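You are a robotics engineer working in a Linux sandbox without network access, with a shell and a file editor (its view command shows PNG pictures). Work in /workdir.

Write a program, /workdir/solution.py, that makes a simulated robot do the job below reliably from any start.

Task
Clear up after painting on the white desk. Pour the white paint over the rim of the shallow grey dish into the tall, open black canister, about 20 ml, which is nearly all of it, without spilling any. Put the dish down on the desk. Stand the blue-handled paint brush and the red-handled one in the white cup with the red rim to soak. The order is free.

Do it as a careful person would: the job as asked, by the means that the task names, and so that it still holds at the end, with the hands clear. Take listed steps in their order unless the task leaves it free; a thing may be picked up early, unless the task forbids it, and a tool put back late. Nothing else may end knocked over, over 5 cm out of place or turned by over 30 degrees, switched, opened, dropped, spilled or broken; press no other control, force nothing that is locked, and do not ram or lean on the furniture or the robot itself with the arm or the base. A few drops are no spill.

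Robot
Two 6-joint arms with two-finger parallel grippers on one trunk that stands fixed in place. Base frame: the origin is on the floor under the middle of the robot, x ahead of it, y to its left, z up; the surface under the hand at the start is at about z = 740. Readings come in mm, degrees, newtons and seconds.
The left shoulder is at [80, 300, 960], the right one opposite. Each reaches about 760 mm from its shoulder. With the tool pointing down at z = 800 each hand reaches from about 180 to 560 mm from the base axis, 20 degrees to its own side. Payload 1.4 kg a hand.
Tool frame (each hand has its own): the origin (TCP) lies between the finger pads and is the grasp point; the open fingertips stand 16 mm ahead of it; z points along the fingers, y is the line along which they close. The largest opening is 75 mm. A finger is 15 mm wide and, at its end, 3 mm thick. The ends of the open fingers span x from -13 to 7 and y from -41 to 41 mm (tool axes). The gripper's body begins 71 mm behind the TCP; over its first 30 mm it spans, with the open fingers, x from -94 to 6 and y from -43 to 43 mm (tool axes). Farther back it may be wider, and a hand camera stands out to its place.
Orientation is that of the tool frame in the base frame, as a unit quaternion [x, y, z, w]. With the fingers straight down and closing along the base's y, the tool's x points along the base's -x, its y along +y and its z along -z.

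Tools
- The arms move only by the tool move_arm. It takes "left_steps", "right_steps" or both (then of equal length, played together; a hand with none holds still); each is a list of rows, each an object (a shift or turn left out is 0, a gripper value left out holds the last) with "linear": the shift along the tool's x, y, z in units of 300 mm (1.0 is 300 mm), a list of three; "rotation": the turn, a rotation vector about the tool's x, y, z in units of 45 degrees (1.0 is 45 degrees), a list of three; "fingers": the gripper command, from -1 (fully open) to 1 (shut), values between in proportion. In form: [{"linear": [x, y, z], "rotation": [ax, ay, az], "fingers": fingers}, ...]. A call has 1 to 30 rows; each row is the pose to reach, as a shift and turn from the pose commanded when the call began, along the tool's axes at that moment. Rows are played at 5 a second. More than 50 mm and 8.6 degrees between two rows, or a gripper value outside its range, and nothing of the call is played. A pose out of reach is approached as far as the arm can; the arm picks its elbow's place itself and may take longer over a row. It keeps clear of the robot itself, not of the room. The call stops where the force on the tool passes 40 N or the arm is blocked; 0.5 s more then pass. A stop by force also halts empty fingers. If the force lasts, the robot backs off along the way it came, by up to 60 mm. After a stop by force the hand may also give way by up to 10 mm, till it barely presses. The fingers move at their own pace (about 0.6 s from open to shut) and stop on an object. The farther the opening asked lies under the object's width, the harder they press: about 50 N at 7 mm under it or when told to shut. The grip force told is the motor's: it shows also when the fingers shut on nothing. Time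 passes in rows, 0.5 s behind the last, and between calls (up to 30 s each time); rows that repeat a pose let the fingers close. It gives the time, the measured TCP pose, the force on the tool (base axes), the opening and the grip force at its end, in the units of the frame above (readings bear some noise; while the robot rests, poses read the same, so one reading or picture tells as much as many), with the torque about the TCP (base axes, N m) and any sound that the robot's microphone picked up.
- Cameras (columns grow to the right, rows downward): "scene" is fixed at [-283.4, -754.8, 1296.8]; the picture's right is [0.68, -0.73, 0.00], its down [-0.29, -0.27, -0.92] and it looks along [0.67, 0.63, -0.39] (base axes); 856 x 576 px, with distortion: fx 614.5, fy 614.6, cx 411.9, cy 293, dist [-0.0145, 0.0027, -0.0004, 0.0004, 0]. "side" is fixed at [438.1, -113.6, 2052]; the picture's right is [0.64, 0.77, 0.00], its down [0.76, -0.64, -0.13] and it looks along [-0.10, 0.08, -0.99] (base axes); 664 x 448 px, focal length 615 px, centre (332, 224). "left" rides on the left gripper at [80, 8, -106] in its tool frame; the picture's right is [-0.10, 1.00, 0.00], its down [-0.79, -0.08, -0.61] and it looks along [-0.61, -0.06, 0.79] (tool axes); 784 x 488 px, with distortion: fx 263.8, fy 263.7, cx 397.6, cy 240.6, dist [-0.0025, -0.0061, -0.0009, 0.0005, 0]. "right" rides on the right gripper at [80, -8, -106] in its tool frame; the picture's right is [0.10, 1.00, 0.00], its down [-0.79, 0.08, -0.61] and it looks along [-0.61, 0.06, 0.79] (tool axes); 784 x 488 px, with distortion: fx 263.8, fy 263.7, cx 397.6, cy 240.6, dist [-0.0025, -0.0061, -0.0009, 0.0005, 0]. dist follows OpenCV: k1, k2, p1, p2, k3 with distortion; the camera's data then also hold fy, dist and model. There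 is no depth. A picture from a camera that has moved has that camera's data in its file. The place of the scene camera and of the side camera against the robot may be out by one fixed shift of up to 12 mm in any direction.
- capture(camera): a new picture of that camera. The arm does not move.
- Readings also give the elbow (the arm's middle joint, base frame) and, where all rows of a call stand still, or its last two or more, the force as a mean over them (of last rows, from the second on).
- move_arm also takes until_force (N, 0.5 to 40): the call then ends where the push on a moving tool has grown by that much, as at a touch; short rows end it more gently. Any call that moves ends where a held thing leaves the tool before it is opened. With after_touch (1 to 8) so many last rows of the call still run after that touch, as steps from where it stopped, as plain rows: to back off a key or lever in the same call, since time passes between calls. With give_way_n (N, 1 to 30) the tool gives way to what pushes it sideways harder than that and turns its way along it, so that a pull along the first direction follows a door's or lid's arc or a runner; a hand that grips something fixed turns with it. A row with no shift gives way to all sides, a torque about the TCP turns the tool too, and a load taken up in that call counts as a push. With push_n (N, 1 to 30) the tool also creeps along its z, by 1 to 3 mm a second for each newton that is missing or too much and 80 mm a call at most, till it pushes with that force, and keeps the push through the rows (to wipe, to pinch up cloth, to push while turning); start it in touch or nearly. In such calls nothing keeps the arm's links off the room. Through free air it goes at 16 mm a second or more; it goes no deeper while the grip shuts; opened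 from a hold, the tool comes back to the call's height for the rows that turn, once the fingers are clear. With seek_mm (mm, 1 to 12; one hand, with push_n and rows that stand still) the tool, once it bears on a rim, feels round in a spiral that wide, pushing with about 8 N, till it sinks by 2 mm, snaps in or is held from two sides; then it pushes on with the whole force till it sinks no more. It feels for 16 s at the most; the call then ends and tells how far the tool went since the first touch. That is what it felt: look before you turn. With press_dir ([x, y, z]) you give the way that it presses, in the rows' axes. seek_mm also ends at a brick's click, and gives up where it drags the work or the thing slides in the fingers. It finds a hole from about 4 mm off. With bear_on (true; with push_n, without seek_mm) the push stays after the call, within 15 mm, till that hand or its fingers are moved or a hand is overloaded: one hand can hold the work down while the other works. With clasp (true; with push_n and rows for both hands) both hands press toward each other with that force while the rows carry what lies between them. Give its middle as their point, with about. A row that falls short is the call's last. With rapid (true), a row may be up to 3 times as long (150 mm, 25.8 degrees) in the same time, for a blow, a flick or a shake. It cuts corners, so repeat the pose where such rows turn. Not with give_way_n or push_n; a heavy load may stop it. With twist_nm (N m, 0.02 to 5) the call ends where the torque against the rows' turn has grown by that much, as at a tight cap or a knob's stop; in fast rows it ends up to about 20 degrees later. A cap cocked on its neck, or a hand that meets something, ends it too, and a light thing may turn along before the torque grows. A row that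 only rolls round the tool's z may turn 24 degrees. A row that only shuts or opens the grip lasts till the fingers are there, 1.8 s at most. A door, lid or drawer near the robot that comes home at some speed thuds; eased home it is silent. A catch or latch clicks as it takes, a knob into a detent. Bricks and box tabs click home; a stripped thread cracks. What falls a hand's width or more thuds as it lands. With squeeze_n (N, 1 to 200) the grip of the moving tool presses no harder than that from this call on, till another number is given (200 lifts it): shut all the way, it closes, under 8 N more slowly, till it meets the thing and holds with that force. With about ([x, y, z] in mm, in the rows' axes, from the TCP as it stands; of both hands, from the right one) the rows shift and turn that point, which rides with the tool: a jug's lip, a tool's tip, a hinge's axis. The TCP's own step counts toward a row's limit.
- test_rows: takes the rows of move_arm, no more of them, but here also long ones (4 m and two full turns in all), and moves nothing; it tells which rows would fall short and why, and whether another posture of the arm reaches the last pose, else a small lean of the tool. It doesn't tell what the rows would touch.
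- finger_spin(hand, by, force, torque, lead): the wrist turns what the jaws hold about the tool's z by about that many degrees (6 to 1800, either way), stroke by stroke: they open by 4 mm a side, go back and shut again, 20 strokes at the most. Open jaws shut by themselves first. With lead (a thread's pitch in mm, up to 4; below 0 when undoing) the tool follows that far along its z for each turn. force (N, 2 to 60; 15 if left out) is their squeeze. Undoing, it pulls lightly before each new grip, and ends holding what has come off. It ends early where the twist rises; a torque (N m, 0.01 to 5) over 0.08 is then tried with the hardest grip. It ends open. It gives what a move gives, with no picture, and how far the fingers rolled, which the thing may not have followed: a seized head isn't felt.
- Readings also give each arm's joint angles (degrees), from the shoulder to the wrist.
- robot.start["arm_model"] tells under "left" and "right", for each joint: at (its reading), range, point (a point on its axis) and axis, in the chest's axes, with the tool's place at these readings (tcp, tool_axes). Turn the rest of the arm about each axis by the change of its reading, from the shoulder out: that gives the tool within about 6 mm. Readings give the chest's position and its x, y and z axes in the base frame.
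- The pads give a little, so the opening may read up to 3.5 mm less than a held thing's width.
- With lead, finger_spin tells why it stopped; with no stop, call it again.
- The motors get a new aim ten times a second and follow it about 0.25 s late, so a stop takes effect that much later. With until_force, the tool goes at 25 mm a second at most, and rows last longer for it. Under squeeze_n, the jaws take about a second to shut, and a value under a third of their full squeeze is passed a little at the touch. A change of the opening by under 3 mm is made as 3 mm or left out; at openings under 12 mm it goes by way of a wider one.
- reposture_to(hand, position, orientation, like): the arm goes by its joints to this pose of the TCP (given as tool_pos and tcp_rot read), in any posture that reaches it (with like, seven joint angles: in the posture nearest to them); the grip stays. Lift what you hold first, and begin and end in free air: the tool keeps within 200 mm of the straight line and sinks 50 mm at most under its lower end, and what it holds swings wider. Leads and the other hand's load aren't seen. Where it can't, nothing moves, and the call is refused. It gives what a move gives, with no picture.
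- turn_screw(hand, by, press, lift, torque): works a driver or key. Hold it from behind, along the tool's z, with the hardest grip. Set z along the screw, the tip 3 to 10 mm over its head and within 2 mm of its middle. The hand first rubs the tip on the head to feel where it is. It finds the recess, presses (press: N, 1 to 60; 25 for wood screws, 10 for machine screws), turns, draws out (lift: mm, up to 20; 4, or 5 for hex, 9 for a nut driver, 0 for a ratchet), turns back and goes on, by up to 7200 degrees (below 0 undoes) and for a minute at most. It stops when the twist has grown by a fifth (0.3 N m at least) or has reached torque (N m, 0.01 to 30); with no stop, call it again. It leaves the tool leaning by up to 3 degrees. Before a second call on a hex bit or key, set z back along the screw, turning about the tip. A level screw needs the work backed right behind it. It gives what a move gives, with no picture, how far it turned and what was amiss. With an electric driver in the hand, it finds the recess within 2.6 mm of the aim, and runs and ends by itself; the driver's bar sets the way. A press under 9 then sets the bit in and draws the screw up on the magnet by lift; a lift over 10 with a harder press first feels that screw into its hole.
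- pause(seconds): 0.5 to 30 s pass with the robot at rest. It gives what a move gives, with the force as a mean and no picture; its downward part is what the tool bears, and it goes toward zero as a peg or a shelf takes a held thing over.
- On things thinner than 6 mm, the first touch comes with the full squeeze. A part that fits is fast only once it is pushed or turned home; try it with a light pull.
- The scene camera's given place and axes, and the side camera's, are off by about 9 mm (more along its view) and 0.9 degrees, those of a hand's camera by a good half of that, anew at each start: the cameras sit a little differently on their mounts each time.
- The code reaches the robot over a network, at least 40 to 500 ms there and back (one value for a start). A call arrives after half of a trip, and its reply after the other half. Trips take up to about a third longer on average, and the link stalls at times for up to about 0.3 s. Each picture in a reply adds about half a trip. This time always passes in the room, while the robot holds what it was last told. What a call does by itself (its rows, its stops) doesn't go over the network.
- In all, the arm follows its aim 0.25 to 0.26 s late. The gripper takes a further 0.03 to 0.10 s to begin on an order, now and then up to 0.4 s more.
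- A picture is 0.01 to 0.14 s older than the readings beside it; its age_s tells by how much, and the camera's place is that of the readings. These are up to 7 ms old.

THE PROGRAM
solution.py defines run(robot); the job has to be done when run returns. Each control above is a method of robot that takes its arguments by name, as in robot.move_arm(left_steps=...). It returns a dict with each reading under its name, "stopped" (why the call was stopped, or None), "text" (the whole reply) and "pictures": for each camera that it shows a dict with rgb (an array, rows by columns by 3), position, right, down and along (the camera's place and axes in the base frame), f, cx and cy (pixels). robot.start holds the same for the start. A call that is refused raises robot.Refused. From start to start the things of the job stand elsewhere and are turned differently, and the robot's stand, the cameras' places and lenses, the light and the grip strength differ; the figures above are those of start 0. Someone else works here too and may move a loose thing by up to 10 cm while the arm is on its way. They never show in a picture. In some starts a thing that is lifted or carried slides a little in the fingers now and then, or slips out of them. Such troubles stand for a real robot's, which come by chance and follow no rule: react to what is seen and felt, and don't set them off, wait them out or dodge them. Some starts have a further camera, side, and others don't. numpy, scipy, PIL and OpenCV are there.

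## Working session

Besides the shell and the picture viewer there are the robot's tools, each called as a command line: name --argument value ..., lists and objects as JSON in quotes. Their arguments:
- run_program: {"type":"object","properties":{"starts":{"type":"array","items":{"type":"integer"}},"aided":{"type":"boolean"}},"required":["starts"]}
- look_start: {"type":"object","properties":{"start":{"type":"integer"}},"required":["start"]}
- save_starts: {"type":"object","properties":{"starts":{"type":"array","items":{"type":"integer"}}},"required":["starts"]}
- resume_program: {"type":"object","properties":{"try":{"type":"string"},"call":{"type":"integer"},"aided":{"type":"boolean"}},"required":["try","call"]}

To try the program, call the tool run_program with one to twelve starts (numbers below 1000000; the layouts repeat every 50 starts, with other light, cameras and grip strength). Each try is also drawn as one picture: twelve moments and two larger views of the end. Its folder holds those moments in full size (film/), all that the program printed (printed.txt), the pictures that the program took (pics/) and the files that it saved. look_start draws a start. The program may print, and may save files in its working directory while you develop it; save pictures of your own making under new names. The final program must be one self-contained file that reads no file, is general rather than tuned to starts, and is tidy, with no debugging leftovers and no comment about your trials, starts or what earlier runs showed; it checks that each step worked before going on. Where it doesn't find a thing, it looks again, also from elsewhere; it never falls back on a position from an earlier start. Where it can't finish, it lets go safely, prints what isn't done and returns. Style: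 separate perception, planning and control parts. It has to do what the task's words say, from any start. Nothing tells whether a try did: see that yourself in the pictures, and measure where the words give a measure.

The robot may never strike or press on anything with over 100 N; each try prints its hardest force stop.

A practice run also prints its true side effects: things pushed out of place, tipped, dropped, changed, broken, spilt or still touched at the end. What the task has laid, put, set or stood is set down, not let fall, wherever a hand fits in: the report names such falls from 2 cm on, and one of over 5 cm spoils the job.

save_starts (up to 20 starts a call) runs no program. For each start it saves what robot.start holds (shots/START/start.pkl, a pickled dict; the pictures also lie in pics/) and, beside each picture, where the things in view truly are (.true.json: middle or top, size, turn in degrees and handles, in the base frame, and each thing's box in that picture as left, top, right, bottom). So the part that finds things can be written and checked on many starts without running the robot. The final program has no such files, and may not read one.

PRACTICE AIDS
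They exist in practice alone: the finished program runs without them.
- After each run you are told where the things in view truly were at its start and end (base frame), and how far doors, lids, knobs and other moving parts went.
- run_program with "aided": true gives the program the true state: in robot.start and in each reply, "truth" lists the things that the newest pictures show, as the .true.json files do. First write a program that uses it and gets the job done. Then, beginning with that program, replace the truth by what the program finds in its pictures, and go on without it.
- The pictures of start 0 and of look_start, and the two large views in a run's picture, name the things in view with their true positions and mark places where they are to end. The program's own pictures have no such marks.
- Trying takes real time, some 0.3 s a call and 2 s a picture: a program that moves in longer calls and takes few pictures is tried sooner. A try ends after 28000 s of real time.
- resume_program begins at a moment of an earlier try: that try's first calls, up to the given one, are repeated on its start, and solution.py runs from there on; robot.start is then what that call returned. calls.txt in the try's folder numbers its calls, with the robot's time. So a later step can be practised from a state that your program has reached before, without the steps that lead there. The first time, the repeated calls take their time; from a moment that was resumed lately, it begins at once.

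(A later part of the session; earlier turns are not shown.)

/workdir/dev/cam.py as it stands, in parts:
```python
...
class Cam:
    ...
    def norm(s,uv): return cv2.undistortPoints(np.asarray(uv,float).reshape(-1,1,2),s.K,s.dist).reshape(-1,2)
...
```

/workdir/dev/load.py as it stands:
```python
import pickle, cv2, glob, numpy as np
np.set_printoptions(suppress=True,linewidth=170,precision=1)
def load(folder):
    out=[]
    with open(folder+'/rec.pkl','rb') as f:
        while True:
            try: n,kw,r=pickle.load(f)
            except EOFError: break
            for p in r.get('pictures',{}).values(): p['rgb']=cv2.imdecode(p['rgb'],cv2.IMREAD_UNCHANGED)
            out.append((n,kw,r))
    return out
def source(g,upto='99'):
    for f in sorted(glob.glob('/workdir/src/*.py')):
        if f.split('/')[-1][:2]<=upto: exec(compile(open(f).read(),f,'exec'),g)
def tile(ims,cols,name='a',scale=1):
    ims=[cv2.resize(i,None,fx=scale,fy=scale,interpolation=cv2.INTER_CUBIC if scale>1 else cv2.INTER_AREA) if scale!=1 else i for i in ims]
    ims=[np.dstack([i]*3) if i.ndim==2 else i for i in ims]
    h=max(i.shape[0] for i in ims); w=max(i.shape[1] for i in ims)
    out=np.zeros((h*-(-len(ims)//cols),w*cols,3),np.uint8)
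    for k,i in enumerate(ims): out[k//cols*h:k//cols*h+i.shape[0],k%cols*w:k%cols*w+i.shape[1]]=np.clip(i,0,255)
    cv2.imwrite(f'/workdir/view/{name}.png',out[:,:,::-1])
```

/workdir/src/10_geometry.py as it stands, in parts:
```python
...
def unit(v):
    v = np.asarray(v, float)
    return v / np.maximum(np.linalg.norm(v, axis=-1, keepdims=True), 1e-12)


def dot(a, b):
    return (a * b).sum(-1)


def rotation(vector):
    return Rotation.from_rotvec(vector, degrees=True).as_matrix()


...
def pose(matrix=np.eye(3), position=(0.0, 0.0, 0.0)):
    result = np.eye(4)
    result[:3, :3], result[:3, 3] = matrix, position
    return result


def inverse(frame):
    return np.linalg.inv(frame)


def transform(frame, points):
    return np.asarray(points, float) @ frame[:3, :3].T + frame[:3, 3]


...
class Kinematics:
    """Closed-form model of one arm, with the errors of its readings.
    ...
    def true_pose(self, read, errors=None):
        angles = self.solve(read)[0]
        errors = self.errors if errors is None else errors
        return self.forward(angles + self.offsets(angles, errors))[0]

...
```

run_program --starts '[4,6,14,40,61,72,83,99]'

```text
start 4: the program ran to its end; ended at 47 s after 36 calls; force stops 0; side effects: none; picture: runs/006_start4/film.png
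truly, at the start (base frame, mm): mixing dish middle [373.0, -11.0, 748.0], turned 152.0 degrees; canister middle [566.0, 136.0, 820.0], turned 11.0 degrees; white hobby desk top [460.0, -50.0, 740.0], turned -180.0 degrees; paint brush middle [401.0, -269.0, 743.0], turned 180.0 degrees; rinsing cup middle [511.0, -29.0, 783.0], turned -42.0 degrees; paint brush middle [481.0, -289.0, 743.0], turned -180.0 degrees; paper sheet middle [404.0, 411.0, 862.0], its own corners [[586.0, 424.0, 862.0], [332.0, 577.0, 861.0], [223.0, 397.0, 860.0], [477.0, 245.0, 851.0]], 100% lying open; shoe box lid middle [454.0, 424.0, 861.0], turned to -0.0 degrees (shut 0.0, open 125.0); canister lid middle [380.0, 220.0, 751.0], turned -180.0 degrees; shoe box middle [454.0, 424.0, 799.0], turned 180.0 degrees; glue cap middle [606.0, -200.0, 928.0], turned -162.0 degrees; bag clip middle [537.0, -440.0, 749.0], turned 165.0 degrees; glue bottle middle [606.0, -200.0, 826.0], turned -162.0 degrees; bag clip jaw middle [535.0, -452.0, 749.0], turned to -0.0 degrees (shut 0.0, open 32.0); paper note middle [614.0, -387.0, 741.0], its own corners [[657.0, -342.0, 740.0], [558.0, -359.0, 740.0], [571.0, -433.0, 740.0], [670.0, -415.0, 740.0]], 100% lying open; soda bottle middle [495.0, -565.0, 852.0], turned -165.0 degrees
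truly, at the end (base frame, mm): mixing dish middle [373.0, -11.0, 748.0], turned 152.0 degrees; canister middle [566.0, 136.0, 820.0], turned 11.0 degrees; white hobby desk top [460.0, -50.0, 740.0], turned -180.0 degrees; paint brush middle [401.0, -269.0, 743.0], turned 180.0 degrees; rinsing cup middle [511.0, -29.0, 783.0], turned -42.0 degrees; paint brush middle [481.0, -289.0, 743.0], turned -180.0 degrees; paper sheet middle [404.0, 411.0, 862.0], its own corners [[586.0, 424.0, 862.0], [332.0, 577.0, 861.0], [223.0, 397.0, 860.0], [477.0, 245.0, 851.0]], 100% lying open; shoe box lid middle [454.0, 424.0, 861.0], turned to -0.0 degrees (shut 0.0, open 125.0); canister lid middle [380.0, 220.0, 751.0], turned -180.0 degrees; glue cap middle [606.0, -200.0, 928.0], turned -162.0 degrees; shoe box middle [454.0, 424.0, 799.0], turned 180.0 degrees; lid middle [495.0, -565.0, 959.0], turned -165.0 degrees; glue bottle middle [606.0, -200.0, 826.0], turned -162.0 degrees; bag clip middle [537.0, -440.0, 749.0], turned 165.0 degrees; bag clip jaw middle [535.0, -452.0, 749.0], turned to -0.0 degrees (shut 0.0, open 32.0); soda bottle middle [495.0, -565.0, 852.0], turned -165.0 degrees
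truly, parts that move: shoe box lid turns from 0 (shut) to 125 (open) degrees: -0 at the start, -0 to -0 on the way, -0 at the end; bag clip jaw turns from 0 (shut) to 32 (open) degrees: -0 at the start, -0 to -0 on the way, -0 at the end

start 6: the program ran to its end; ended at 88 s after 52 calls; force stops 0; side effects: none; picture: runs/006_start6/film.png
truly, at the start (base frame, mm): mixing dish middle [594.0, -43.0, 748.0], turned -6.0 degrees; canister middle [675.0, 173.0, 820.0], turned 139.0 degrees; white hobby desk top [560.0, -50.0, 740.0], turned -180.0 degrees; paint brush middle [501.0, -269.0, 743.0], turned 180.0 degrees; rinsing cup middle [706.0, -32.0, 783.0], turned 100.0 degrees; paint brush middle [581.0, -289.0, 743.0], turned -180.0 degrees; paper sheet middle [500.0, 408.0, 862.0], its own corners [[681.0, 425.0, 862.0], [424.0, 573.0, 861.0], [319.0, 391.0, 859.0], [576.0, 244.0, 851.0]], 100% lying open; canister lid middle [480.0, 220.0, 751.0], turned -180.0 degrees; shoe box lid middle [554.0, 424.0, 861.0], turned to -0.0 degrees (shut 0.0, open 125.0); shoe box middle [554.0, 424.0, 799.0], turned -180.0 degrees; bag clip middle [637.0, -440.0, 749.0], turned 165.0 degrees; bag clip jaw middle [635.0, -452.0, 749.0], turned to -0.0 degrees (shut 0.0, open 32.0); glue cap middle [706.0, -200.0, 928.0], turned -162.0 degrees; glue bottle middle [706.0, -200.0, 826.0], turned -162.0 degrees; soda bottle middle [595.0, -565.0, 852.0], turned -165.0 degrees; lid middle [595.0, -565.0, 959.0], turned -165.0 degrees
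truly, at the end (base frame, mm): mixing dish middle [594.0, -43.0, 748.0], turned -6.0 degrees; canister middle [675.0, 173.0, 820.0], turned 139.0 degrees; white hobby desk top [560.0, -50.0, 740.0], turned -180.0 degrees; paint brush middle [501.0, -269.0, 743.0], turned 180.0 degrees; rinsing cup middle [706.0, -32.0, 783.0], turned 100.0 degrees; paint brush middle [581.0, -289.0, 743.0], turned -180.0 degrees; canister lid middle [480.0, 220.0, 751.0], turned -180.0 degrees; paper sheet middle [500.0, 408.0, 862.0], its own corners [[681.0, 425.0, 862.0], [424.0, 573.0, 861.0], [319.0, 391.0, 859.0], [576.0, 244.0, 851.0]], 100% lying open; glue cap middle [706.0, -200.0, 928.0], turned -162.0 degrees; shoe box lid middle [554.0, 424.0, 861.0], turned to -0.0 degrees (shut 0.0, open 125.0); glue bottle middle [706.0, -200.0, 826.0], turned -162.0 degrees; shoe box middle [554.0, 424.0, 799.0], turned -180.0 degrees
truly, parts that move: shoe box lid turns from 0 (shut) to 125 (open) degrees: -0 at the start, -0 to -0 on the way, -0 at the end; bag clip jaw turns from 0 (shut) to 32 (open) degrees: -0 at the start, -0 to -0 on the way, -0 at the end

start 14: the program ran to its end; ended at 45 s after 36 calls; force stops 0; side effects: none; picture: runs/006_start14/film.png
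truly, at the start (base frame, mm): mixing dish middle [536.0, -30.0, 748.0], turned 1.0 degrees; canister middle [603.0, 160.0, 820.0], turned -19.0 degrees; white hobby desk top [510.0, 0.0, 740.0], turned -180.0 degrees; paint brush middle [451.0, -219.0, 743.0], turned 180.0 degrees; rinsing cup middle [651.0, -48.0, 783.0], turned 3.0 degrees; paint brush middle [531.0, -239.0, 743.0], turned -180.0 degrees; canister lid middle [430.0, 270.0, 751.0], turned -180.0 degrees; paper sheet middle [450.0, 458.0, 862.0], its own corners [[631.0, 475.0, 862.0], [374.0, 623.0, 861.0], [269.0, 441.0, 859.0], [526.0, 294.0, 851.0]], 100% lying open; shoe box lid middle [504.0, 474.0, 861.0], turned to -0.0 degrees (shut 0.0, open 125.0); shoe box middle [504.0, 474.0, 799.0], turned -180.0 degrees; bag clip middle [587.0, -390.0, 749.0], turned 165.0 degrees; bag clip jaw middle [585.0, -402.0, 749.0], turned to -0.0 degrees (shut 0.0, open 32.0); soda bottle middle [545.0, -515.0, 852.0], turned -165.0 degrees; lid middle [545.0, -515.0, 959.0], turned -165.0 degrees; glue cap middle [656.0, -150.0, 928.0], turned -162.0 degrees; glue bottle middle [656.0, -150.0, 826.0], turned -162.0 degrees
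truly, at the end (base frame, mm): mixing dish middle [536.0, -30.0, 748.0], turned 1.0 degrees; canister middle [603.0, 160.0, 820.0], turned -19.0 degrees; white hobby desk top [510.0, 0.0, 740.0], turned -180.0 degrees; paint brush middle [451.0, -219.0, 743.0], turned 180.0 degrees; rinsing cup middle [651.0, -48.0, 783.0], turned 3.0 degrees; paint brush middle [531.0, -239.0, 743.0], turned -180.0 degrees; paper sheet middle [450.0, 458.0, 862.0], its own corners [[631.0, 475.0, 862.0], [374.0, 623.0, 861.0], [269.0, 441.0, 859.0], [526.0, 294.0, 851.0]], 100% lying open; canister lid middle [430.0, 270.0, 751.0], turned -180.0 degrees; shoe box lid middle [504.0, 474.0, 861.0], turned to -0.0 degrees (shut 0.0, open 125.0); lid middle [545.0, -515.0, 959.0], turned -165.0 degrees; shoe box middle [504.0, 474.0, 799.0], turned -180.0 degrees; soda bottle middle [545.0, -515.0, 852.0], turned -165.0 degrees; glue cap middle [656.0, -150.0, 928.0], turned -162.0 degrees; bag clip middle [587.0, -390.0, 749.0], turned 165.0 degrees; bag clip jaw middle [585.0, -402.0, 749.0], turned to -0.0 degrees (shut 0.0, open 32.0); glue bottle middle [656.0, -150.0, 826.0], turned -162.0 degrees
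truly, parts that move: shoe box lid turns from 0 (shut) to 125 (open) degrees: -0 at the start, -0 to -0 on the way, -0 at the end; bag clip jaw turns from 0 (shut) to 32 (open) degrees: -0 at the start, -0 to -0 on the way, -0 at the end; printer power switch turns from 0 (shut) to 44 (open) degrees: -0 at the start, -0 to -0 on the way, -0 at the end

start 40: the program ran to its end; ended at 58 s after 36 calls; force stops 0; side effects: none; picture: runs/006_start40/film.png
truly, at the start (base frame, mm): mixing dish middle [558.0, 34.0, 748.0], turned -79.0 degrees; canister middle [534.0, 159.0, 820.0], turned 0.0 degrees; white hobby desk top [610.0, 0.0, 740.0], turned -180.0 degrees; paint brush middle [551.0, -219.0, 743.0], turned 180.0 degrees; rinsing cup middle [734.0, 46.0, 783.0], turned 105.0 degrees; paint brush middle [631.0, -239.0, 743.0], turned -180.0 degrees; canister lid middle [530.0, 270.0, 751.0], turned -180.0 degrees; paper sheet middle [550.0, 458.0, 862.0], its own corners [[731.0, 475.0, 862.0], [474.0, 623.0, 861.0], [369.0, 441.0, 859.0], [626.0, 294.0, 851.0]], 100% lying open; shoe box lid middle [604.0, 474.0, 861.0], turned to -0.0 degrees (shut 0.0, open 125.0); shoe box middle [604.0, 474.0, 799.0], turned -180.0 degrees; soda bottle middle [645.0, -515.0, 852.0], turned -165.0 degrees; bag clip middle [687.0, -390.0, 749.0], turned 165.0 degrees; bag clip jaw middle [685.0, -402.0, 749.0], turned to -0.0 degrees (shut 0.0, open 32.0); lid middle [645.0, -515.0, 959.0], turned -165.0 degrees; glue cap middle [756.0, -150.0, 928.0], turned -162.0 degrees; glue bottle middle [756.0, -150.0, 826.0], turned -162.0 degrees
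truly, at the end (base frame, mm): mixing dish middle [558.0, 34.0, 748.0], turned -79.0 degrees; canister middle [534.0, 159.0, 820.0], turned 0.0 degrees; white hobby desk top [610.0, 0.0, 740.0], turned -180.0 degrees; paint brush middle [551.0, -219.0, 743.0], turned 180.0 degrees; rinsing cup middle [734.0, 46.0, 783.0], turned 105.0 degrees; paint brush middle [631.0, -239.0, 743.0], turned -180.0 degrees; paper sheet middle [550.0, 458.0, 862.0], its own corners [[731.0, 475.0, 862.0], [474.0, 623.0, 861.0], [369.0, 441.0, 859.0], [626.0, 294.0, 851.0]], 100% lying open; canister lid middle [530.0, 270.0, 751.0], turned -180.0 degrees; shoe box lid middle [604.0, 474.0, 861.0], turned to -0.0 degrees (shut 0.0, open 125.0); lid middle [645.0, -515.0, 959.0], turned -165.0 degrees; shoe box middle [604.0, 474.0, 799.0], turned -180.0 degrees; soda bottle middle [645.0, -515.0, 852.0], turned -165.0 degrees; glue cap middle [756.0, -150.0, 928.0], turned -162.0 degrees; bag clip middle [687.0, -390.0, 749.0], turned 165.0 degrees; bag clip jaw middle [685.0, -402.0, 749.0], turned to -0.0 degrees (shut 0.0, open 32.0); glue bottle middle [756.0, -150.0, 826.0], turned -162.0 degrees
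truly, parts that move: shoe box lid turns from 0 (shut) to 125 (open) degrees: -0 at the start, -0 to -0 on the way, -0 at the end; bag clip jaw turns from 0 (shut) to 32 (open) degrees: -0 at the start, -0 to -0 on the way, -0 at the end

start 61: the program ran to its end; ended at 47 s after 36 calls; force stops 0; side effects: none; picture: runs/006_start61/film.png
truly, at the start (base frame, mm): mixing dish middle [465.0, 150.0, 748.0], turned -148.0 degrees; canister middle [642.0, 270.0, 820.0], turned -51.0 degrees; white hobby desk top [510.0, 50.0, 740.0], turned -180.0 degrees; paint brush middle [451.0, -169.0, 743.0], turned 180.0 degrees; rinsing cup middle [608.0, 29.0, 783.0], turned -8.0 degrees; paint brush middle [531.0, -189.0, 743.0], turned -180.0 degrees; canister lid middle [430.0, 320.0, 751.0], turned -180.0 degrees; paper sheet middle [450.0, 508.0, 862.0], its own corners [[631.0, 525.0, 862.0], [374.0, 673.0, 861.0], [269.0, 491.0, 859.0], [526.0, 344.0, 851.0]], 100% lying open; soda bottle middle [545.0, -465.0, 852.0], turned -165.0 degrees; lid middle [545.0, -465.0, 959.0], turned -165.0 degrees; bag clip middle [587.0, -340.0, 749.0], turned 165.0 degrees; bag clip jaw middle [585.0, -352.0, 749.0], turned to -0.0 degrees (shut 0.0, open 32.0); shoe box lid middle [504.0, 524.0, 861.0], turned to -0.0 degrees (shut 0.0, open 125.0); shoe box middle [504.0, 524.0, 799.0], turned -180.0 degrees; paper note middle [664.0, -287.0, 741.0], its own corners [[707.0, -242.0, 740.0], [608.0, -259.0, 740.0], [621.0, -333.0, 740.0], [720.0, -315.0, 740.0]], 100% lying open; model tower middle [670.0, -400.0, 759.0], turned -180.0 degrees
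truly, at the end (base frame, mm): mixing dish middle [465.0, 150.0, 748.0], turned -148.0 degrees; canister middle [642.0, 270.0, 820.0], turned -51.0 degrees; white hobby desk top [510.0, 50.0, 740.0], turned -180.0 degrees; paint brush middle [451.0, -169.0, 743.0], turned 180.0 degrees; rinsing cup middle [608.0, 29.0, 783.0], turned -8.0 degrees; paint brush middle [531.0, -189.0, 743.0], turned -180.0 degrees; lid middle [545.0, -465.0, 959.0], turned -165.0 degrees; canister lid middle [430.0, 320.0, 751.0], turned -180.0 degrees; paper sheet middle [450.0, 508.0, 862.0], its own corners [[631.0, 525.0, 862.0], [374.0, 673.0, 861.0], [269.0, 491.0, 859.0], [526.0, 344.0, 851.0]], 100% lying open; soda bottle middle [545.0, -465.0, 852.0], turned -165.0 degrees; shoe box lid middle [504.0, 524.0, 861.0], turned to -0.0 degrees (shut 0.0, open 125.0); bag clip jaw middle [585.0, -352.0, 749.0], turned to -0.0 degrees (shut 0.0, open 32.0); bag clip middle [587.0, -340.0, 749.0], turned 165.0 degrees; shoe box middle [504.0, 524.0, 799.0], turned -180.0 degrees; glue cap middle [656.0, -100.0, 928.0], turned -162.0 degrees; glue bottle middle [656.0, -100.0, 826.0], turned -162.0 degrees
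truly, parts that move: bag clip jaw turns from 0 (shut) to 32 (open) degrees: -0 at the start, -0 to -0 on the way, -0 at the end; shoe box lid turns from 0 (shut) to 125 (open) degrees: -0 at the start, -0 to -0 on the way, -0 at the end; printer nozzle heat knob turns from 0 (shut) to 280 (open) degrees: 0 at the start, 0 to 0 on the way, 0 at the end; printer power switch turns from 0 (shut) to 44 (open) degrees: -0 at the start, -0 to -0 on the way, -0 at the end

start 72: the program ran to its end; ended at 89 s after 52 calls; force stops 0; side effects: none; picture: runs/006_start72/film.png
truly, at the start (base frame, mm): mixing dish middle [428.0, 55.0, 748.0], turned -166.0 degrees; canister middle [568.0, 37.0, 820.0], turned 104.0 degrees; white hobby desk top [510.0, -50.0, 740.0], turned -180.0 degrees; paint brush middle [451.0, -269.0, 743.0], turned 180.0 degrees; rinsing cup middle [601.0, -107.0, 783.0], turned 99.0 degrees; paint brush middle [531.0, -289.0, 743.0], turned -180.0 degrees; paper sheet middle [450.0, 408.0, 862.0], its own corners [[631.0, 425.0, 862.0], [374.0, 573.0, 861.0], [269.0, 391.0, 859.0], [526.0, 244.0, 851.0]], 100% lying open; canister lid middle [430.0, 220.0, 751.0], turned -180.0 degrees; shoe box lid middle [504.0, 424.0, 861.0], turned to -0.0 degrees (shut 0.0, open 125.0); shoe box middle [504.0, 424.0, 799.0], turned -180.0 degrees; bag clip middle [587.0, -440.0, 749.0], turned 165.0 degrees; bag clip jaw middle [585.0, -452.0, 749.0], turned to -0.0 degrees (shut 0.0, open 32.0); glue cap middle [656.0, -200.0, 928.0], turned -162.0 degrees; glue bottle middle [656.0, -200.0, 826.0], turned -162.0 degrees; soda bottle middle [545.0, -565.0, 852.0], turned -165.0 degrees; lid middle [545.0, -565.0, 959.0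], turned -165.0 degrees
truly, at the end (base frame, mm): mixing dish middle [428.0, 55.0, 748.0], turned -166.0 degrees; canister middle [652.0, 31.0, 820.0], turned 103.0 degrees; white hobby desk top [510.0, -50.0, 740.0], turned -180.0 degrees; paint brush middle [451.0, -269.0, 743.0], turned 180.0 degrees; rinsing cup middle [601.0, -107.0, 783.0], turned 99.0 degrees; paint brush middle [531.0, -289.0, 743.0], turned -180.0 degrees; canister lid middle [430.0, 220.0, 751.0], turned -180.0 degrees; glue cap middle [656.0, -200.0, 928.0], turned -162.0 degrees; paper sheet middle [450.0, 408.0, 862.0], its own corners [[631.0, 425.0, 862.0], [374.0, 573.0, 861.0], [269.0, 391.0, 859.0], [526.0, 244.0, 851.0]], 100% lying open; glue bottle middle [656.0, -200.0, 826.0], turned -162.0 degrees; shoe box lid middle [504.0, 424.0, 861.0], turned to -0.0 degrees (shut 0.0, open 125.0); shoe box middle [504.0, 424.0, 799.0], turned -180.0 degrees; paint brush middle [859.0, 119.0, 747.0], turned -179.0 degrees
truly, parts that move: shoe box lid turns from 0 (shut) to 125 (open) degrees: -0 at the start, -0 to -0 on the way, -0 at the end; bag clip jaw turns from 0 (shut) to 32 (open) degrees: -0 at the start, -0 to -0 on the way, -0 at the end

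start 83: the program ran to its end; ended at 59 s after 36 calls; force stops 0; side effects: none; picture: runs/006_start83/film.png
truly, at the start (base frame, mm): mixing dish middle [478.0, -25.0, 748.0], turned 178.0 degrees; canister middle [500.0, 180.0, 820.0], turned 180.0 degrees; white hobby desk top [460.0, -50.0, 740.0], turned -180.0 degrees; paint brush middle [401.0, -269.0, 743.0], turned 180.0 degrees; rinsing cup middle [607.0, 75.0, 783.0], turned 70.0 degrees; paint brush middle [481.0, -289.0, 743.0], turned -180.0 degrees; paper sheet middle [400.0, 408.0, 862.0], its own corners [[581.0, 425.0, 862.0], [324.0, 573.0, 861.0], [219.0, 391.0, 859.0], [476.0, 244.0, 851.0]], 100% lying open; shoe box lid middle [454.0, 424.0, 861.0], turned to -0.0 degrees (shut 0.0, open 125.0); canister lid middle [380.0, 220.0, 751.0], turned -180.0 degrees; shoe box middle [454.0, 424.0, 799.0], turned -180.0 degrees; glue cap middle [606.0, -200.0, 928.0], turned -162.0 degrees; glue bottle middle [606.0, -200.0, 826.0], turned -162.0 degrees; bag clip middle [537.0, -440.0, 749.0], turned 165.0 degrees; bag clip jaw middle [535.0, -452.0, 749.0], turned to -0.0 degrees (shut 0.0, open 32.0); paper note middle [614.0, -387.0, 741.0], its own corners [[657.0, -342.0, 740.0], [558.0, -359.0, 740.0], [571.0, -433.0, 740.0], [670.0, -415.0, 740.0]], 100% lying open; soda bottle middle [495.0, -565.0, 852.0], turned -165.0 degrees
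truly, at the end (base frame, mm): mixing dish middle [478.0, -25.0, 748.0], turned 178.0 degrees; canister middle [500.0, 180.0, 820.0], turned 180.0 degrees; white hobby desk top [460.0, -50.0, 740.0], turned -180.0 degrees; paint brush middle [401.0, -269.0, 743.0], turned 180.0 degrees; rinsing cup middle [607.0, 75.0, 783.0], turned 70.0 degrees; paint brush middle [481.0, -289.0, 743.0], turned -180.0 degrees; paper sheet middle [400.0, 408.0, 862.0], its own corners [[581.0, 425.0, 862.0], [324.0, 573.0, 861.0], [219.0, 391.0, 859.0], [476.0, 244.0, 851.0]], 100% lying open; shoe box lid middle [454.0, 424.0, 861.0], turned to -0.0 degrees (shut 0.0, open 125.0); glue cap middle [606.0, -200.0, 928.0], turned -162.0 degrees; canister lid middle [380.0, 220.0, 751.0], turned -180.0 degrees; shoe box middle [454.0, 424.0, 799.0], turned -180.0 degrees; lid middle [495.0, -565.0, 959.0], turned -165.0 degrees; glue bottle middle [606.0, -200.0, 826.0], turned -162.0 degrees; bag clip middle [537.0, -440.0, 749.0], turned 165.0 degrees; bag clip jaw middle [535.0, -452.0, 749.0], turned to -0.0 degrees (shut 0.0, open 32.0); soda bottle middle [495.0, -565.0, 852.0], turned -165.0 degrees
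truly, parts that move: shoe box lid turns from 0 (shut) to 125 (open) degrees: -0 at the start, -0 to -0 on the way, -0 at the end; bag clip jaw turns from 0 (shut) to 32 (open) degrees: -0 at the start, -0 to -0 on the way, -0 at the end

start 99: the program ran to its end; ended at 80 s after 52 calls; force stops 0; side effects: none; picture: runs/006_start99/film.png
truly, at the start (base frame, mm): mixing dish middle [536.0, 11.0, 748.0], turned 169.0 degrees; canister middle [705.0, 112.0, 820.0], turned 99.0 degrees; white hobby desk top [560.0, -50.0, 740.0], turned -180.0 degrees; paint brush middle [501.0, -269.0, 743.0], turned 180.0 degrees; rinsing cup middle [704.0, -75.0, 783.0], turned -22.0 degrees; paint brush middle [581.0, -289.0, 743.0], turned -180.0 degrees; paper sheet middle [500.0, 408.0, 862.0], its own corners [[681.0, 425.0, 862.0], [424.0, 573.0, 861.0], [319.0, 391.0, 859.0], [576.0, 244.0, 851.0]], 100% lying open; canister lid middle [480.0, 220.0, 751.0], turned -180.0 degrees; shoe box lid middle [554.0, 424.0, 861.0], turned to -0.0 degrees (shut 0.0, open 125.0); shoe box middle [554.0, 424.0, 799.0], turned -180.0 degrees; bag clip middle [637.0, -440.0, 749.0], turned 165.0 degrees; bag clip jaw middle [635.0, -452.0, 749.0], turned to -0.0 degrees (shut 0.0, open 32.0); glue cap middle [706.0, -200.0, 928.0], turned -162.0 degrees; glue bottle middle [706.0, -200.0, 826.0], turned -162.0 degrees; soda bottle middle [595.0, -565.0, 852.0], turned -165.0 degrees; lid middle [595.0, -565.0, 959.0], turned -165.0 degrees
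truly, at the end (base frame, mm): mixing dish middle [536.0, 11.0, 748.0], turned 169.0 degrees; canister middle [705.0, 112.0, 820.0], turned 99.0 degrees; white hobby desk top [560.0, -50.0, 740.0], turned -180.0 degrees; paint brush middle [501.0, -269.0, 743.0], turned 180.0 degrees; rinsing cup middle [704.0, -75.0, 783.0], turned -22.0 degrees; paint brush middle [581.0, -289.0, 743.0], turned -180.0 degrees; canister lid middle [480.0, 220.0, 751.0], turned -180.0 degrees; paper sheet middle [500.0, 408.0, 862.0], its own corners [[681.0, 425.0, 862.0], [424.0, 573.0, 861.0], [319.0, 391.0, 859.0], [576.0, 244.0, 851.0]], 100% lying open; glue cap middle [706.0, -200.0, 928.0], turned -162.0 degrees; shoe box lid middle [554.0, 424.0, 861.0], turned to -0.0 degrees (shut 0.0, open 125.0); glue bottle middle [706.0, -200.0, 826.0], turned -162.0 degrees; shoe box middle [554.0, 424.0, 799.0], turned -180.0 degrees
truly, parts that move: shoe box lid turns from 0 (shut) to 125 (open) degrees: -0 at the start, -0 to -0 on the way, -0 at the end; bag clip jaw turns from 0 (shut) to 32 (open) degrees: -0 at the start, -0 to -0 on the way, -0 at the end
```

```bash
cd /workdir
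cat > src/20_camera.py <<'E'
# ======================================================================================
# Perception: pictures and self-calibration
# ======================================================================================

def mount_error(errors):
    return pose(rotation(errors[6:9]), errors[9:12])


class Picture:
    """A picture of a hand camera. Its poses follow the arm's current calibration."""

    def __init__(self, data, kinematics, mount, opening):
        self.rgb = data["rgb"]
        self.kinematics, self.mount, self.opening = kinematics, mount, opening
        self.read_tool = self.stated_pose(data) @ inverse(mount)
        self.matrix = np.array([[data["f"], 0, data["cx"]],
                                [0, data.get("fy", data["f"]), data["cy"]], [0, 0, 1.0]])
        self.distortion = np.array(data.get("dist", np.zeros(5)), float)
        self.refresh()

    @staticmethod
    def stated_pose(data):
        axes = np.array([data["right"], data["down"], data["along"]], float).T
        return pose(Rotation.from_matrix(axes).as_matrix(), data["position"])

    def refresh(self):
        self.tool = self.kinematics.true_pose(self.read_tool)
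        self.camera = self.tool @ self.mount @ mount_error(self.kinematics.errors)
        self.eye = self.camera[:3, 3]

    def normalised(self, pixels):
        """Rays through pixels in the camera's axes, with z = 1."""
        pixels = np.asarray(pixels, float).reshape(-1, 1, 2)
        flat = cv2.undistortPoints(pixels, self.matrix, self.distortion).reshape(-1, 2)
        return np.column_stack([flat, np.ones(len(flat))])

    def project(self, points):
        """Pixels of base-frame points; those behind or far beside the camera land far outside."""
        local = (np.asarray(points, float) - self.eye) @ self.camera[:3, :3]
        depth = np.maximum(local[..., 2], 1.0)
        x, y = local[..., 0] / depth, local[..., 1] / depth
        k1, k2, p1, p2, k3 = self.distortion
        r2 = np.minimum(x * x + y * y, 4.0)
        gain = 1 + r2 * (k1 + r2 * (k2 + r2 * k3))
        bent = np.stack([x * gain + 2 * p1 * x * y + p2 * (r2 + 2 * x * x),
                         y * gain + 2 * p2 * x * y + p1 * (r2 + 2 * y * y)], -1)
        pixels = bent * np.diag(self.matrix)[:2] + self.matrix[:2, 2]
        return np.where(((local[..., 2] > 1) & (r2 < 4))[..., None], pixels, -1000.0)


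def find_features(picture, hidden):
    grey = cv2.cvtColor(picture.rgb, cv2.COLOR_RGB2GRAY)
    grey = np.clip(grey * (200.0 / np.percentile(grey, 95)), 0, 255).astype(np.uint8)
    detector = cv2.SIFT_create(nfeatures=1500, contrastThreshold=0.02, enable_precise_upscale=True)
    points, descriptors = detector.detectAndCompute(grey, np.uint8(~hidden))
    descriptors = np.sqrt(descriptors / descriptors.sum(1, keepdims=True))
    return picture.normalised([p.pt for p in points]), descriptors


def match_features(features):
    """Rows of (picture, picture, ray, ray) for the features that two pictures share."""
    rows = []
    for i, j in itertools.combinations(range(len(features)), 2):
        likeness = features[i][1] @ features[j][1].T
        best = likeness.argmax(1)
        gaps = np.maximum(1 + np.partition(-likeness, 1, axis=1)[:, :2], 0)
        sure = (gaps[:, 0] < 0.62 * gaps[:, 1]) & (likeness.argmax(0)[best] == np.arange(len(best)))
        rows.append(np.column_stack([np.tile([i, j], (sure.sum(), 1)),
                                     features[i][0][sure], features[j][0][best[sure]]]))
    return np.concatenate(rows)


class Calibration:
    """Finds both arms' errors from what their survey pictures have in common.

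    Matched rays must meet, those that meet near the desk must meet on it, and the fingertips
    must show where the gripper has them.
    """

    SPREAD = np.array([1, 1, 1, 3, 3, 3, 0.4, 0.4, 0.4, 4, 4, 5, 0.3])

    def __init__(self, surveys, fingertips):
        self.surveys, self.fingertips = surveys, fingertips
        self.focal = surveys[0][0].matrix[0, 0]

    def cameras(self, errors):
        return np.concatenate([
            survey[0].kinematics.true_pose(np.array([p.read_tool for p in survey]), own)
            @ survey[0].mount @ mount_error(own) for survey, own in zip(self.surveys, errors)])

    def meet(self, errors, matches):
        """For each match: the rays' miss (px), where they meet and their height's mm per px."""
        cameras = self.cameras(errors)
        a, b = cameras[matches[:, 0].astype(int)], cameras[matches[:, 1].astype(int)]
        u = unit(np.einsum("nij,nj->ni", a[:, :3, :3], matches[:, 2:5]))
        v = unit(np.einsum("nij,nj->ni", b[:, :3, :3], matches[:, 5:8]))
        baseline = b[:, :3, 3] - a[:, :3, 3]
        along = unit(baseline)
        normal = np.cross(u, v)
        spread = np.hypot(np.linalg.norm(np.cross(along, u), axis=1), np.linalg.norm(np.cross(along, v), axis=1))
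        sine2 = np.maximum(dot(normal, normal), 1e-9)
        depth = dot(np.cross(baseline, v), normal) / sine2
        return (self.focal * dot(along, normal) / spread, a[:, :3, 3] + depth[:, None] * u,
                1.4 * np.abs(depth * u[:, 2]) / (self.focal * np.sqrt(sine2)))

    def priors(self, errors):
        parts = [((errors - np.r_[np.zeros(12), 1.0]) / self.SPREAD).ravel()]
        for survey, own, rays in zip(self.surveys, errors, self.fingertips):
            if rays is not None:
                tips = transform(inverse(survey[0].mount @ mount_error(own)), OPEN_FINGERTIPS)
                parts.append(2 * self.focal * (tips[:, :2] / tips[:, 2:] - rays[:, :2]).ravel())
        return np.concatenate(parts)

    def fit(self, errors, matches, tolerance, on_desk=None):
        def soften(values, scale):
            return np.sign(values) * scale * np.sqrt(np.log1p((values / scale) ** 2))

        def residuals(flat):
            trial = flat.reshape(errors.shape)
            miss, points, slack = self.meet(trial, matches)
            parts = [0.5 * soften(miss, tolerance) / tolerance, self.priors(trial)]
            if on_desk is not None:
                parts.append(0.5 * soften((points[on_desk, 2] - DESK) / slack[on_desk], tolerance) / tolerance)
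            return np.concatenate(parts)

        return least_squares(residuals, errors.ravel(), x_scale=np.tile(self.SPREAD, len(errors)),
                             max_nfev=25).x.reshape(errors.shape)

    def solve(self, matches):
        """Sets the arms' errors; tells how many matches agree with them."""
        errors = np.array([survey[0].kinematics.errors for survey in self.surveys])
        for tolerance in (12.0, 4.0, 1.5):
            miss = self.meet(errors, matches)[0]
            errors = self.fit(errors, matches[np.abs(miss) < 5 * tolerance], tolerance)
        for band in (12.0, 4.0):
            miss, points, slack = self.meet(errors, matches)
            near = np.abs(miss) < 2.5
            on_desk = (np.abs(points[near, 2] - DESK) < band) & (slack[near] < 5)
            errors = self.fit(errors, matches[near], 0.5, on_desk)
        for survey, own in zip(self.surveys, errors):
            survey[0].kinematics.errors = own
            for picture in survey:
                picture.refresh()
        return int((np.abs(self.meet(errors, matches)[0]) < 1).sum())


E
cat > dev/cal.py <<'E'
import sys,time; sys.path.insert(0,'/workdir/dev')
from load import *; source(globals(),'20'); from truth import *
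DESK=740.
def survey(f,n=8):
    L=load(f); s=L[0][2]; K={};M={};S={}
    for h in('left','right'):
        K[h]=Kinematics(s['arm_model'][h],np.array(s['chest position']))
        M[h]=inverse(pose(Rotation.from_quat(s[h+'_tcp_rot']).as_matrix(),s[h+'_tool_pos']))@Picture.stated_pose(s['pictures'][h])
        S[h]=[Picture(r['pictures'][h],K[h],M[h],75) for n_,kw,r in L if n_=='capture' and kw['camera']==h]
    return L,K,M,S
if __name__=='__main__':
  masks=[]
  for st in (4,6,14,40,61,72,83,99):
    f=f'/workdir/runs/006_start{st}'
    L,K,M,S=survey(f); t=time.time()
    hid=np.zeros((488,784),np.uint8); cv2.fillPoly(hid,[np.array([(325,185),(160,340),(240,488),(570,488),(630,340),(470,185),(440,320),(350,320)])],1)
    sv=[S['left'][:8],S['right'][:8]]
    F=[find_features(p,hid>0) for s_ in sv for p in s_]; m=match_features(F); t1=time.time()
    C=Calibration(sv,[None,None]); n=C.solve(m)
    e=np.array([K[h].errors for h in K]); miss,pts,sl=C.meet(e,m); ok=abs(miss)<1
    od=ok&(abs(pts[:,2]-740)<4)&(sl<5)
    print(st,len(m),n,od.sum(),'cross',((m[:,0]<8)&(m[:,1]>=8)&ok).sum(),round(np.median(abs(miss[ok])),2),round(t1-t,1),round(time.time()-t1,1)); print(e.round(1))
    pickle.dump(e,open(f+'/err.pkl','wb'))
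    for h in S: masks.append(np.max([cv2.GaussianBlur(p.rgb,(0,0),.7) for p in S[h][:8]],0)[150:400,140:660])
  print(M['left'].round(3),M['right'].round(3))
  tile(masks[:6],3)
E
python3 dev/cal.py
```

```text
4 5185 2263 128 cross 525 0.35 1.7 3.4
[[ 1.2  0.9 -0.2  5.1 -0.8  4.8  0.2  0.4  0.4  1.1  1.7 -4.   0.7]
 [ 0.1  1.3 -1.6  4.5  2.1 -0.7  0.6  0.3  0.3 -1.1  1.5  0.9  0.8]]
6 8057 4106 128 cross 1178 0.29 1.8 5.0
[[-0.   1.1 -1.7  1.2 -0.5 -3.6  0.4  0.1  0.  -1.1  2.5  6.9  0.7]
 [ 0.1  0.9 -1.8  1.3 -0.4  2.1  0.2 -0.  -0.   0.6  5.9 -6.6  0.8]]
14 7455 3872 126 cross 1018 0.32 1.4 3.8
[[-0.9  0.7 -1.1 -0.6  0.7 -1.6  0.2  0.2  0.1 -0.3 -0.9 -1.4  0.6]
 [-0.9  1.1 -1.4  1.7  0.4  1.4  0.1  0.   0.2 -5.5 -0.4 -0.9  0.9]]
40 8576 4806 163 cross 1568 0.3 1.7 4.4
[[-0.6  1.  -2.3 -0.4 -1.9 -2.1  0.6 -0.  -0.1  0.8  0.9 -3.3  0.7]
 [-1.1  0.7 -1.6  2.5 -0.9  4.5 -0.2  0.1  0.1  2.1  1.3 -3.9  0.8]]
61 7827 4042 280 cross 1118 0.34 1.8 4.4
[[-0.6  0.2 -0.8  1.8  0.  -2.   0.  -0.  -0.2  2.8 -1.1 -7.6  0.5]
 [-0.7  0.2 -0.7  3.3  0.4 -3.7 -0.2 -0.   0.1 -7.1  1.   3.5  0.6]]
72 7616 3721 156 cross 1076 0.31 1.6 4.6
[[ 0.9  0.5 -1.1  1.4 -0.3 -0.6  0.3  0.   0.1 -4.4  2.1 -5.2  0.6]
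 [ 1.2  0.5 -1.1 -0.6 -0.7 -2.2 -0.1 -0.  -0.1 -0.8  6.5  1.5  0.6]]
83 8230 3770 202 cross 1076 0.3 1.6 5.0
[[  1.    0.8  -1.1   1.    0.   -3.1  -0.1  -0.2  -0.1  -3.3   5.1   9.6   0.5]
 [  0.6   0.6  -1.9  -0.5   0.5  -1.2  -0.1   0.3   0.1   3.7  -0.2 -15.1   0.8]]
99 7976 4078 127 cross 918 0.3 2.0 5.5
[[ 1.5  0.7 -0.9  2.2  0.4  1.9 -0.3 -0.1  0.1 -4.8  2.9  0.4  0.4]
 [ 1.7  0.3 -1.3 -1.8  0.4 -1.4  0.2 -0.4 -0.3 -2.4  8.8 -5.2  0.6]]
[[  -0.1   -0.8   -0.6   80.1]
 [   1.    -0.1   -0.1    8.4]
 [  -0.    -0.6    0.8 -106.3]
 [   0.     0.     0.     1. ]] [[   0.1   -0.8   -0.6   80.3]
 [   1.     0.1    0.1   -7.9]
 [  -0.    -0.6    0.8 -107. ]
 [   0.     0.     0.     1. ]]
```

View /workdir/view/a.png

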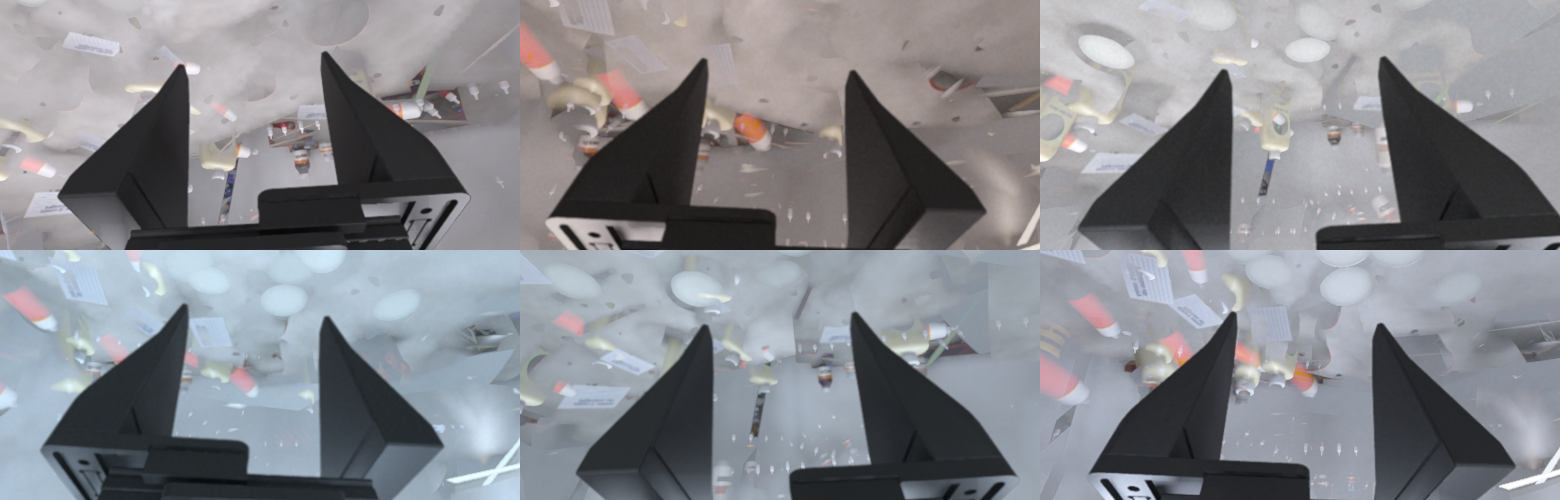

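```bash
cd /workdir; cat > dev/geo.py <<'E'
from cal import *
tips=[]
def tipfind(S):
    g=np.max([cv2.GaussianBlur(p.rgb.astype(np.float32).mean(2),(0,0),.6) for p in S],0)
    out=[]
    for s in(-1,1):
        u,v=S[0].project(transform(S[0].tool,[7,s*38.5,16])).round().astype(int)
        w=cv2.resize(g[v-35:v+35,u-35:u+35],None,fx=4,fy=4,interpolation=cv2.INTER_LINEAR)
        lo,hi=np.percentile(w,[3,60]); lab,n=ndimage.label(w<(lo+hi)/2); k=np.bincount(lab[-1][lab[-1]>0]).argmax()
        ys,xs=np.nonzero(lab==k); top=ys<ys.min()+8
        out.append([(xs[top].mean()+.5)/4-.5+u-35,(ys.min())/4-.5+v-35])
    return np.array(out)
for st in (4,6,14,40,61,72,83,99):
    f=f'/workdir/runs/006_start{st}'
    L,K,M,S=survey(f); e=pickle.load(open(f+'/err.pkl','rb'))
    for h,x in zip(K,e):
        K[h].errors=x
        for p in S[h]: p.refresh()
        px=tipfind(S[h][:8]); C=M[h]@mount_error(x); r=S[h][0].normalised(px)@C[:3,:3].T
        P=C[:3,3]+r*((16-C[2,3])/r[:,2])[:,None]; tips.append(P.ravel())
    if st==72:
        ims=[]
        for k,p in enumerate(S['right'][8:]):
            T=S['left'][8+k].tool; im=cv2.resize(p.rgb,None,fx=3,fy=3,interpolation=cv2.INTER_CUBIC)
            im=(255*(im/255.)**.55).astype(np.uint8); w=[75,0,20,20,20][k]
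            d=lambda P: tuple(((p.project(transform(T,P))+.5)*3-.5).round().astype(int).tolist())
            sy=-1
            for x in range(-100,101,20):
                for z in range(-200,21,20): cv2.circle(im,d([x,sy*w/2,z]),2,(255,255,0) if x==0 or z==0 else (255,0,0),-1)
            cv2.circle(im,d(M['left'][:3,3]),4,(0,255,0),-1)
            c=d([0,0,-70]); x0=np.clip(c[0]-400,0,2352-800); y0=np.clip(c[1]-380,0,1464-760); ims.append(im[y0:y0+760,x0:x0+800][::-1,::-1])
        tile([ims[i] for i in(1,2,3,4)],2)
tips=np.array(tips); print(tips); print(tips.mean(0),tips.std(0))
E
cd dev; python3 geo.py
```

```text
[[  7.6 -41.3  16.    7.6  38.6  16. ]
 [  3.  -41.   16.    3.2  40.3  16. ]
 [  2.  -39.7  16.    1.6  44.1  16. ]
 [  2.2 -41.   16.    1.5  41.3  16. ]
 [  2.6 -40.   16.    2.5  43.1  16. ]
 [  2.5 -40.5  16.    3.1  41.3  16. ]
 [  1.  -41.7  16.    1.   41.5  16. ]
 [  3.3 -43.1  16.    3.4  38.7  16. ]
 [  2.6 -40.7  16.    2.4  42.3  16. ]
 [  4.7 -40.3  16.    5.   40.9  16. ]
 [  3.1 -42.   16.    2.8  41.1  16. ]
 [  1.7 -41.8  16.    1.9  41.4  16. ]
 [  2.2 -40.3  16.    2.   43.1  16. ]
 [  1.9 -40.4  16.    1.5  41.6  16. ]
 [  3.5 -40.1  16.    3.5  43.1  16. ]
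 [  3.7 -40.9  16.    3.6  41.3  16. ]]
[  3.  -40.9  16.    2.9  41.5  16. ] [1.5 0.8 0.  1.6 1.4 0. ]
```

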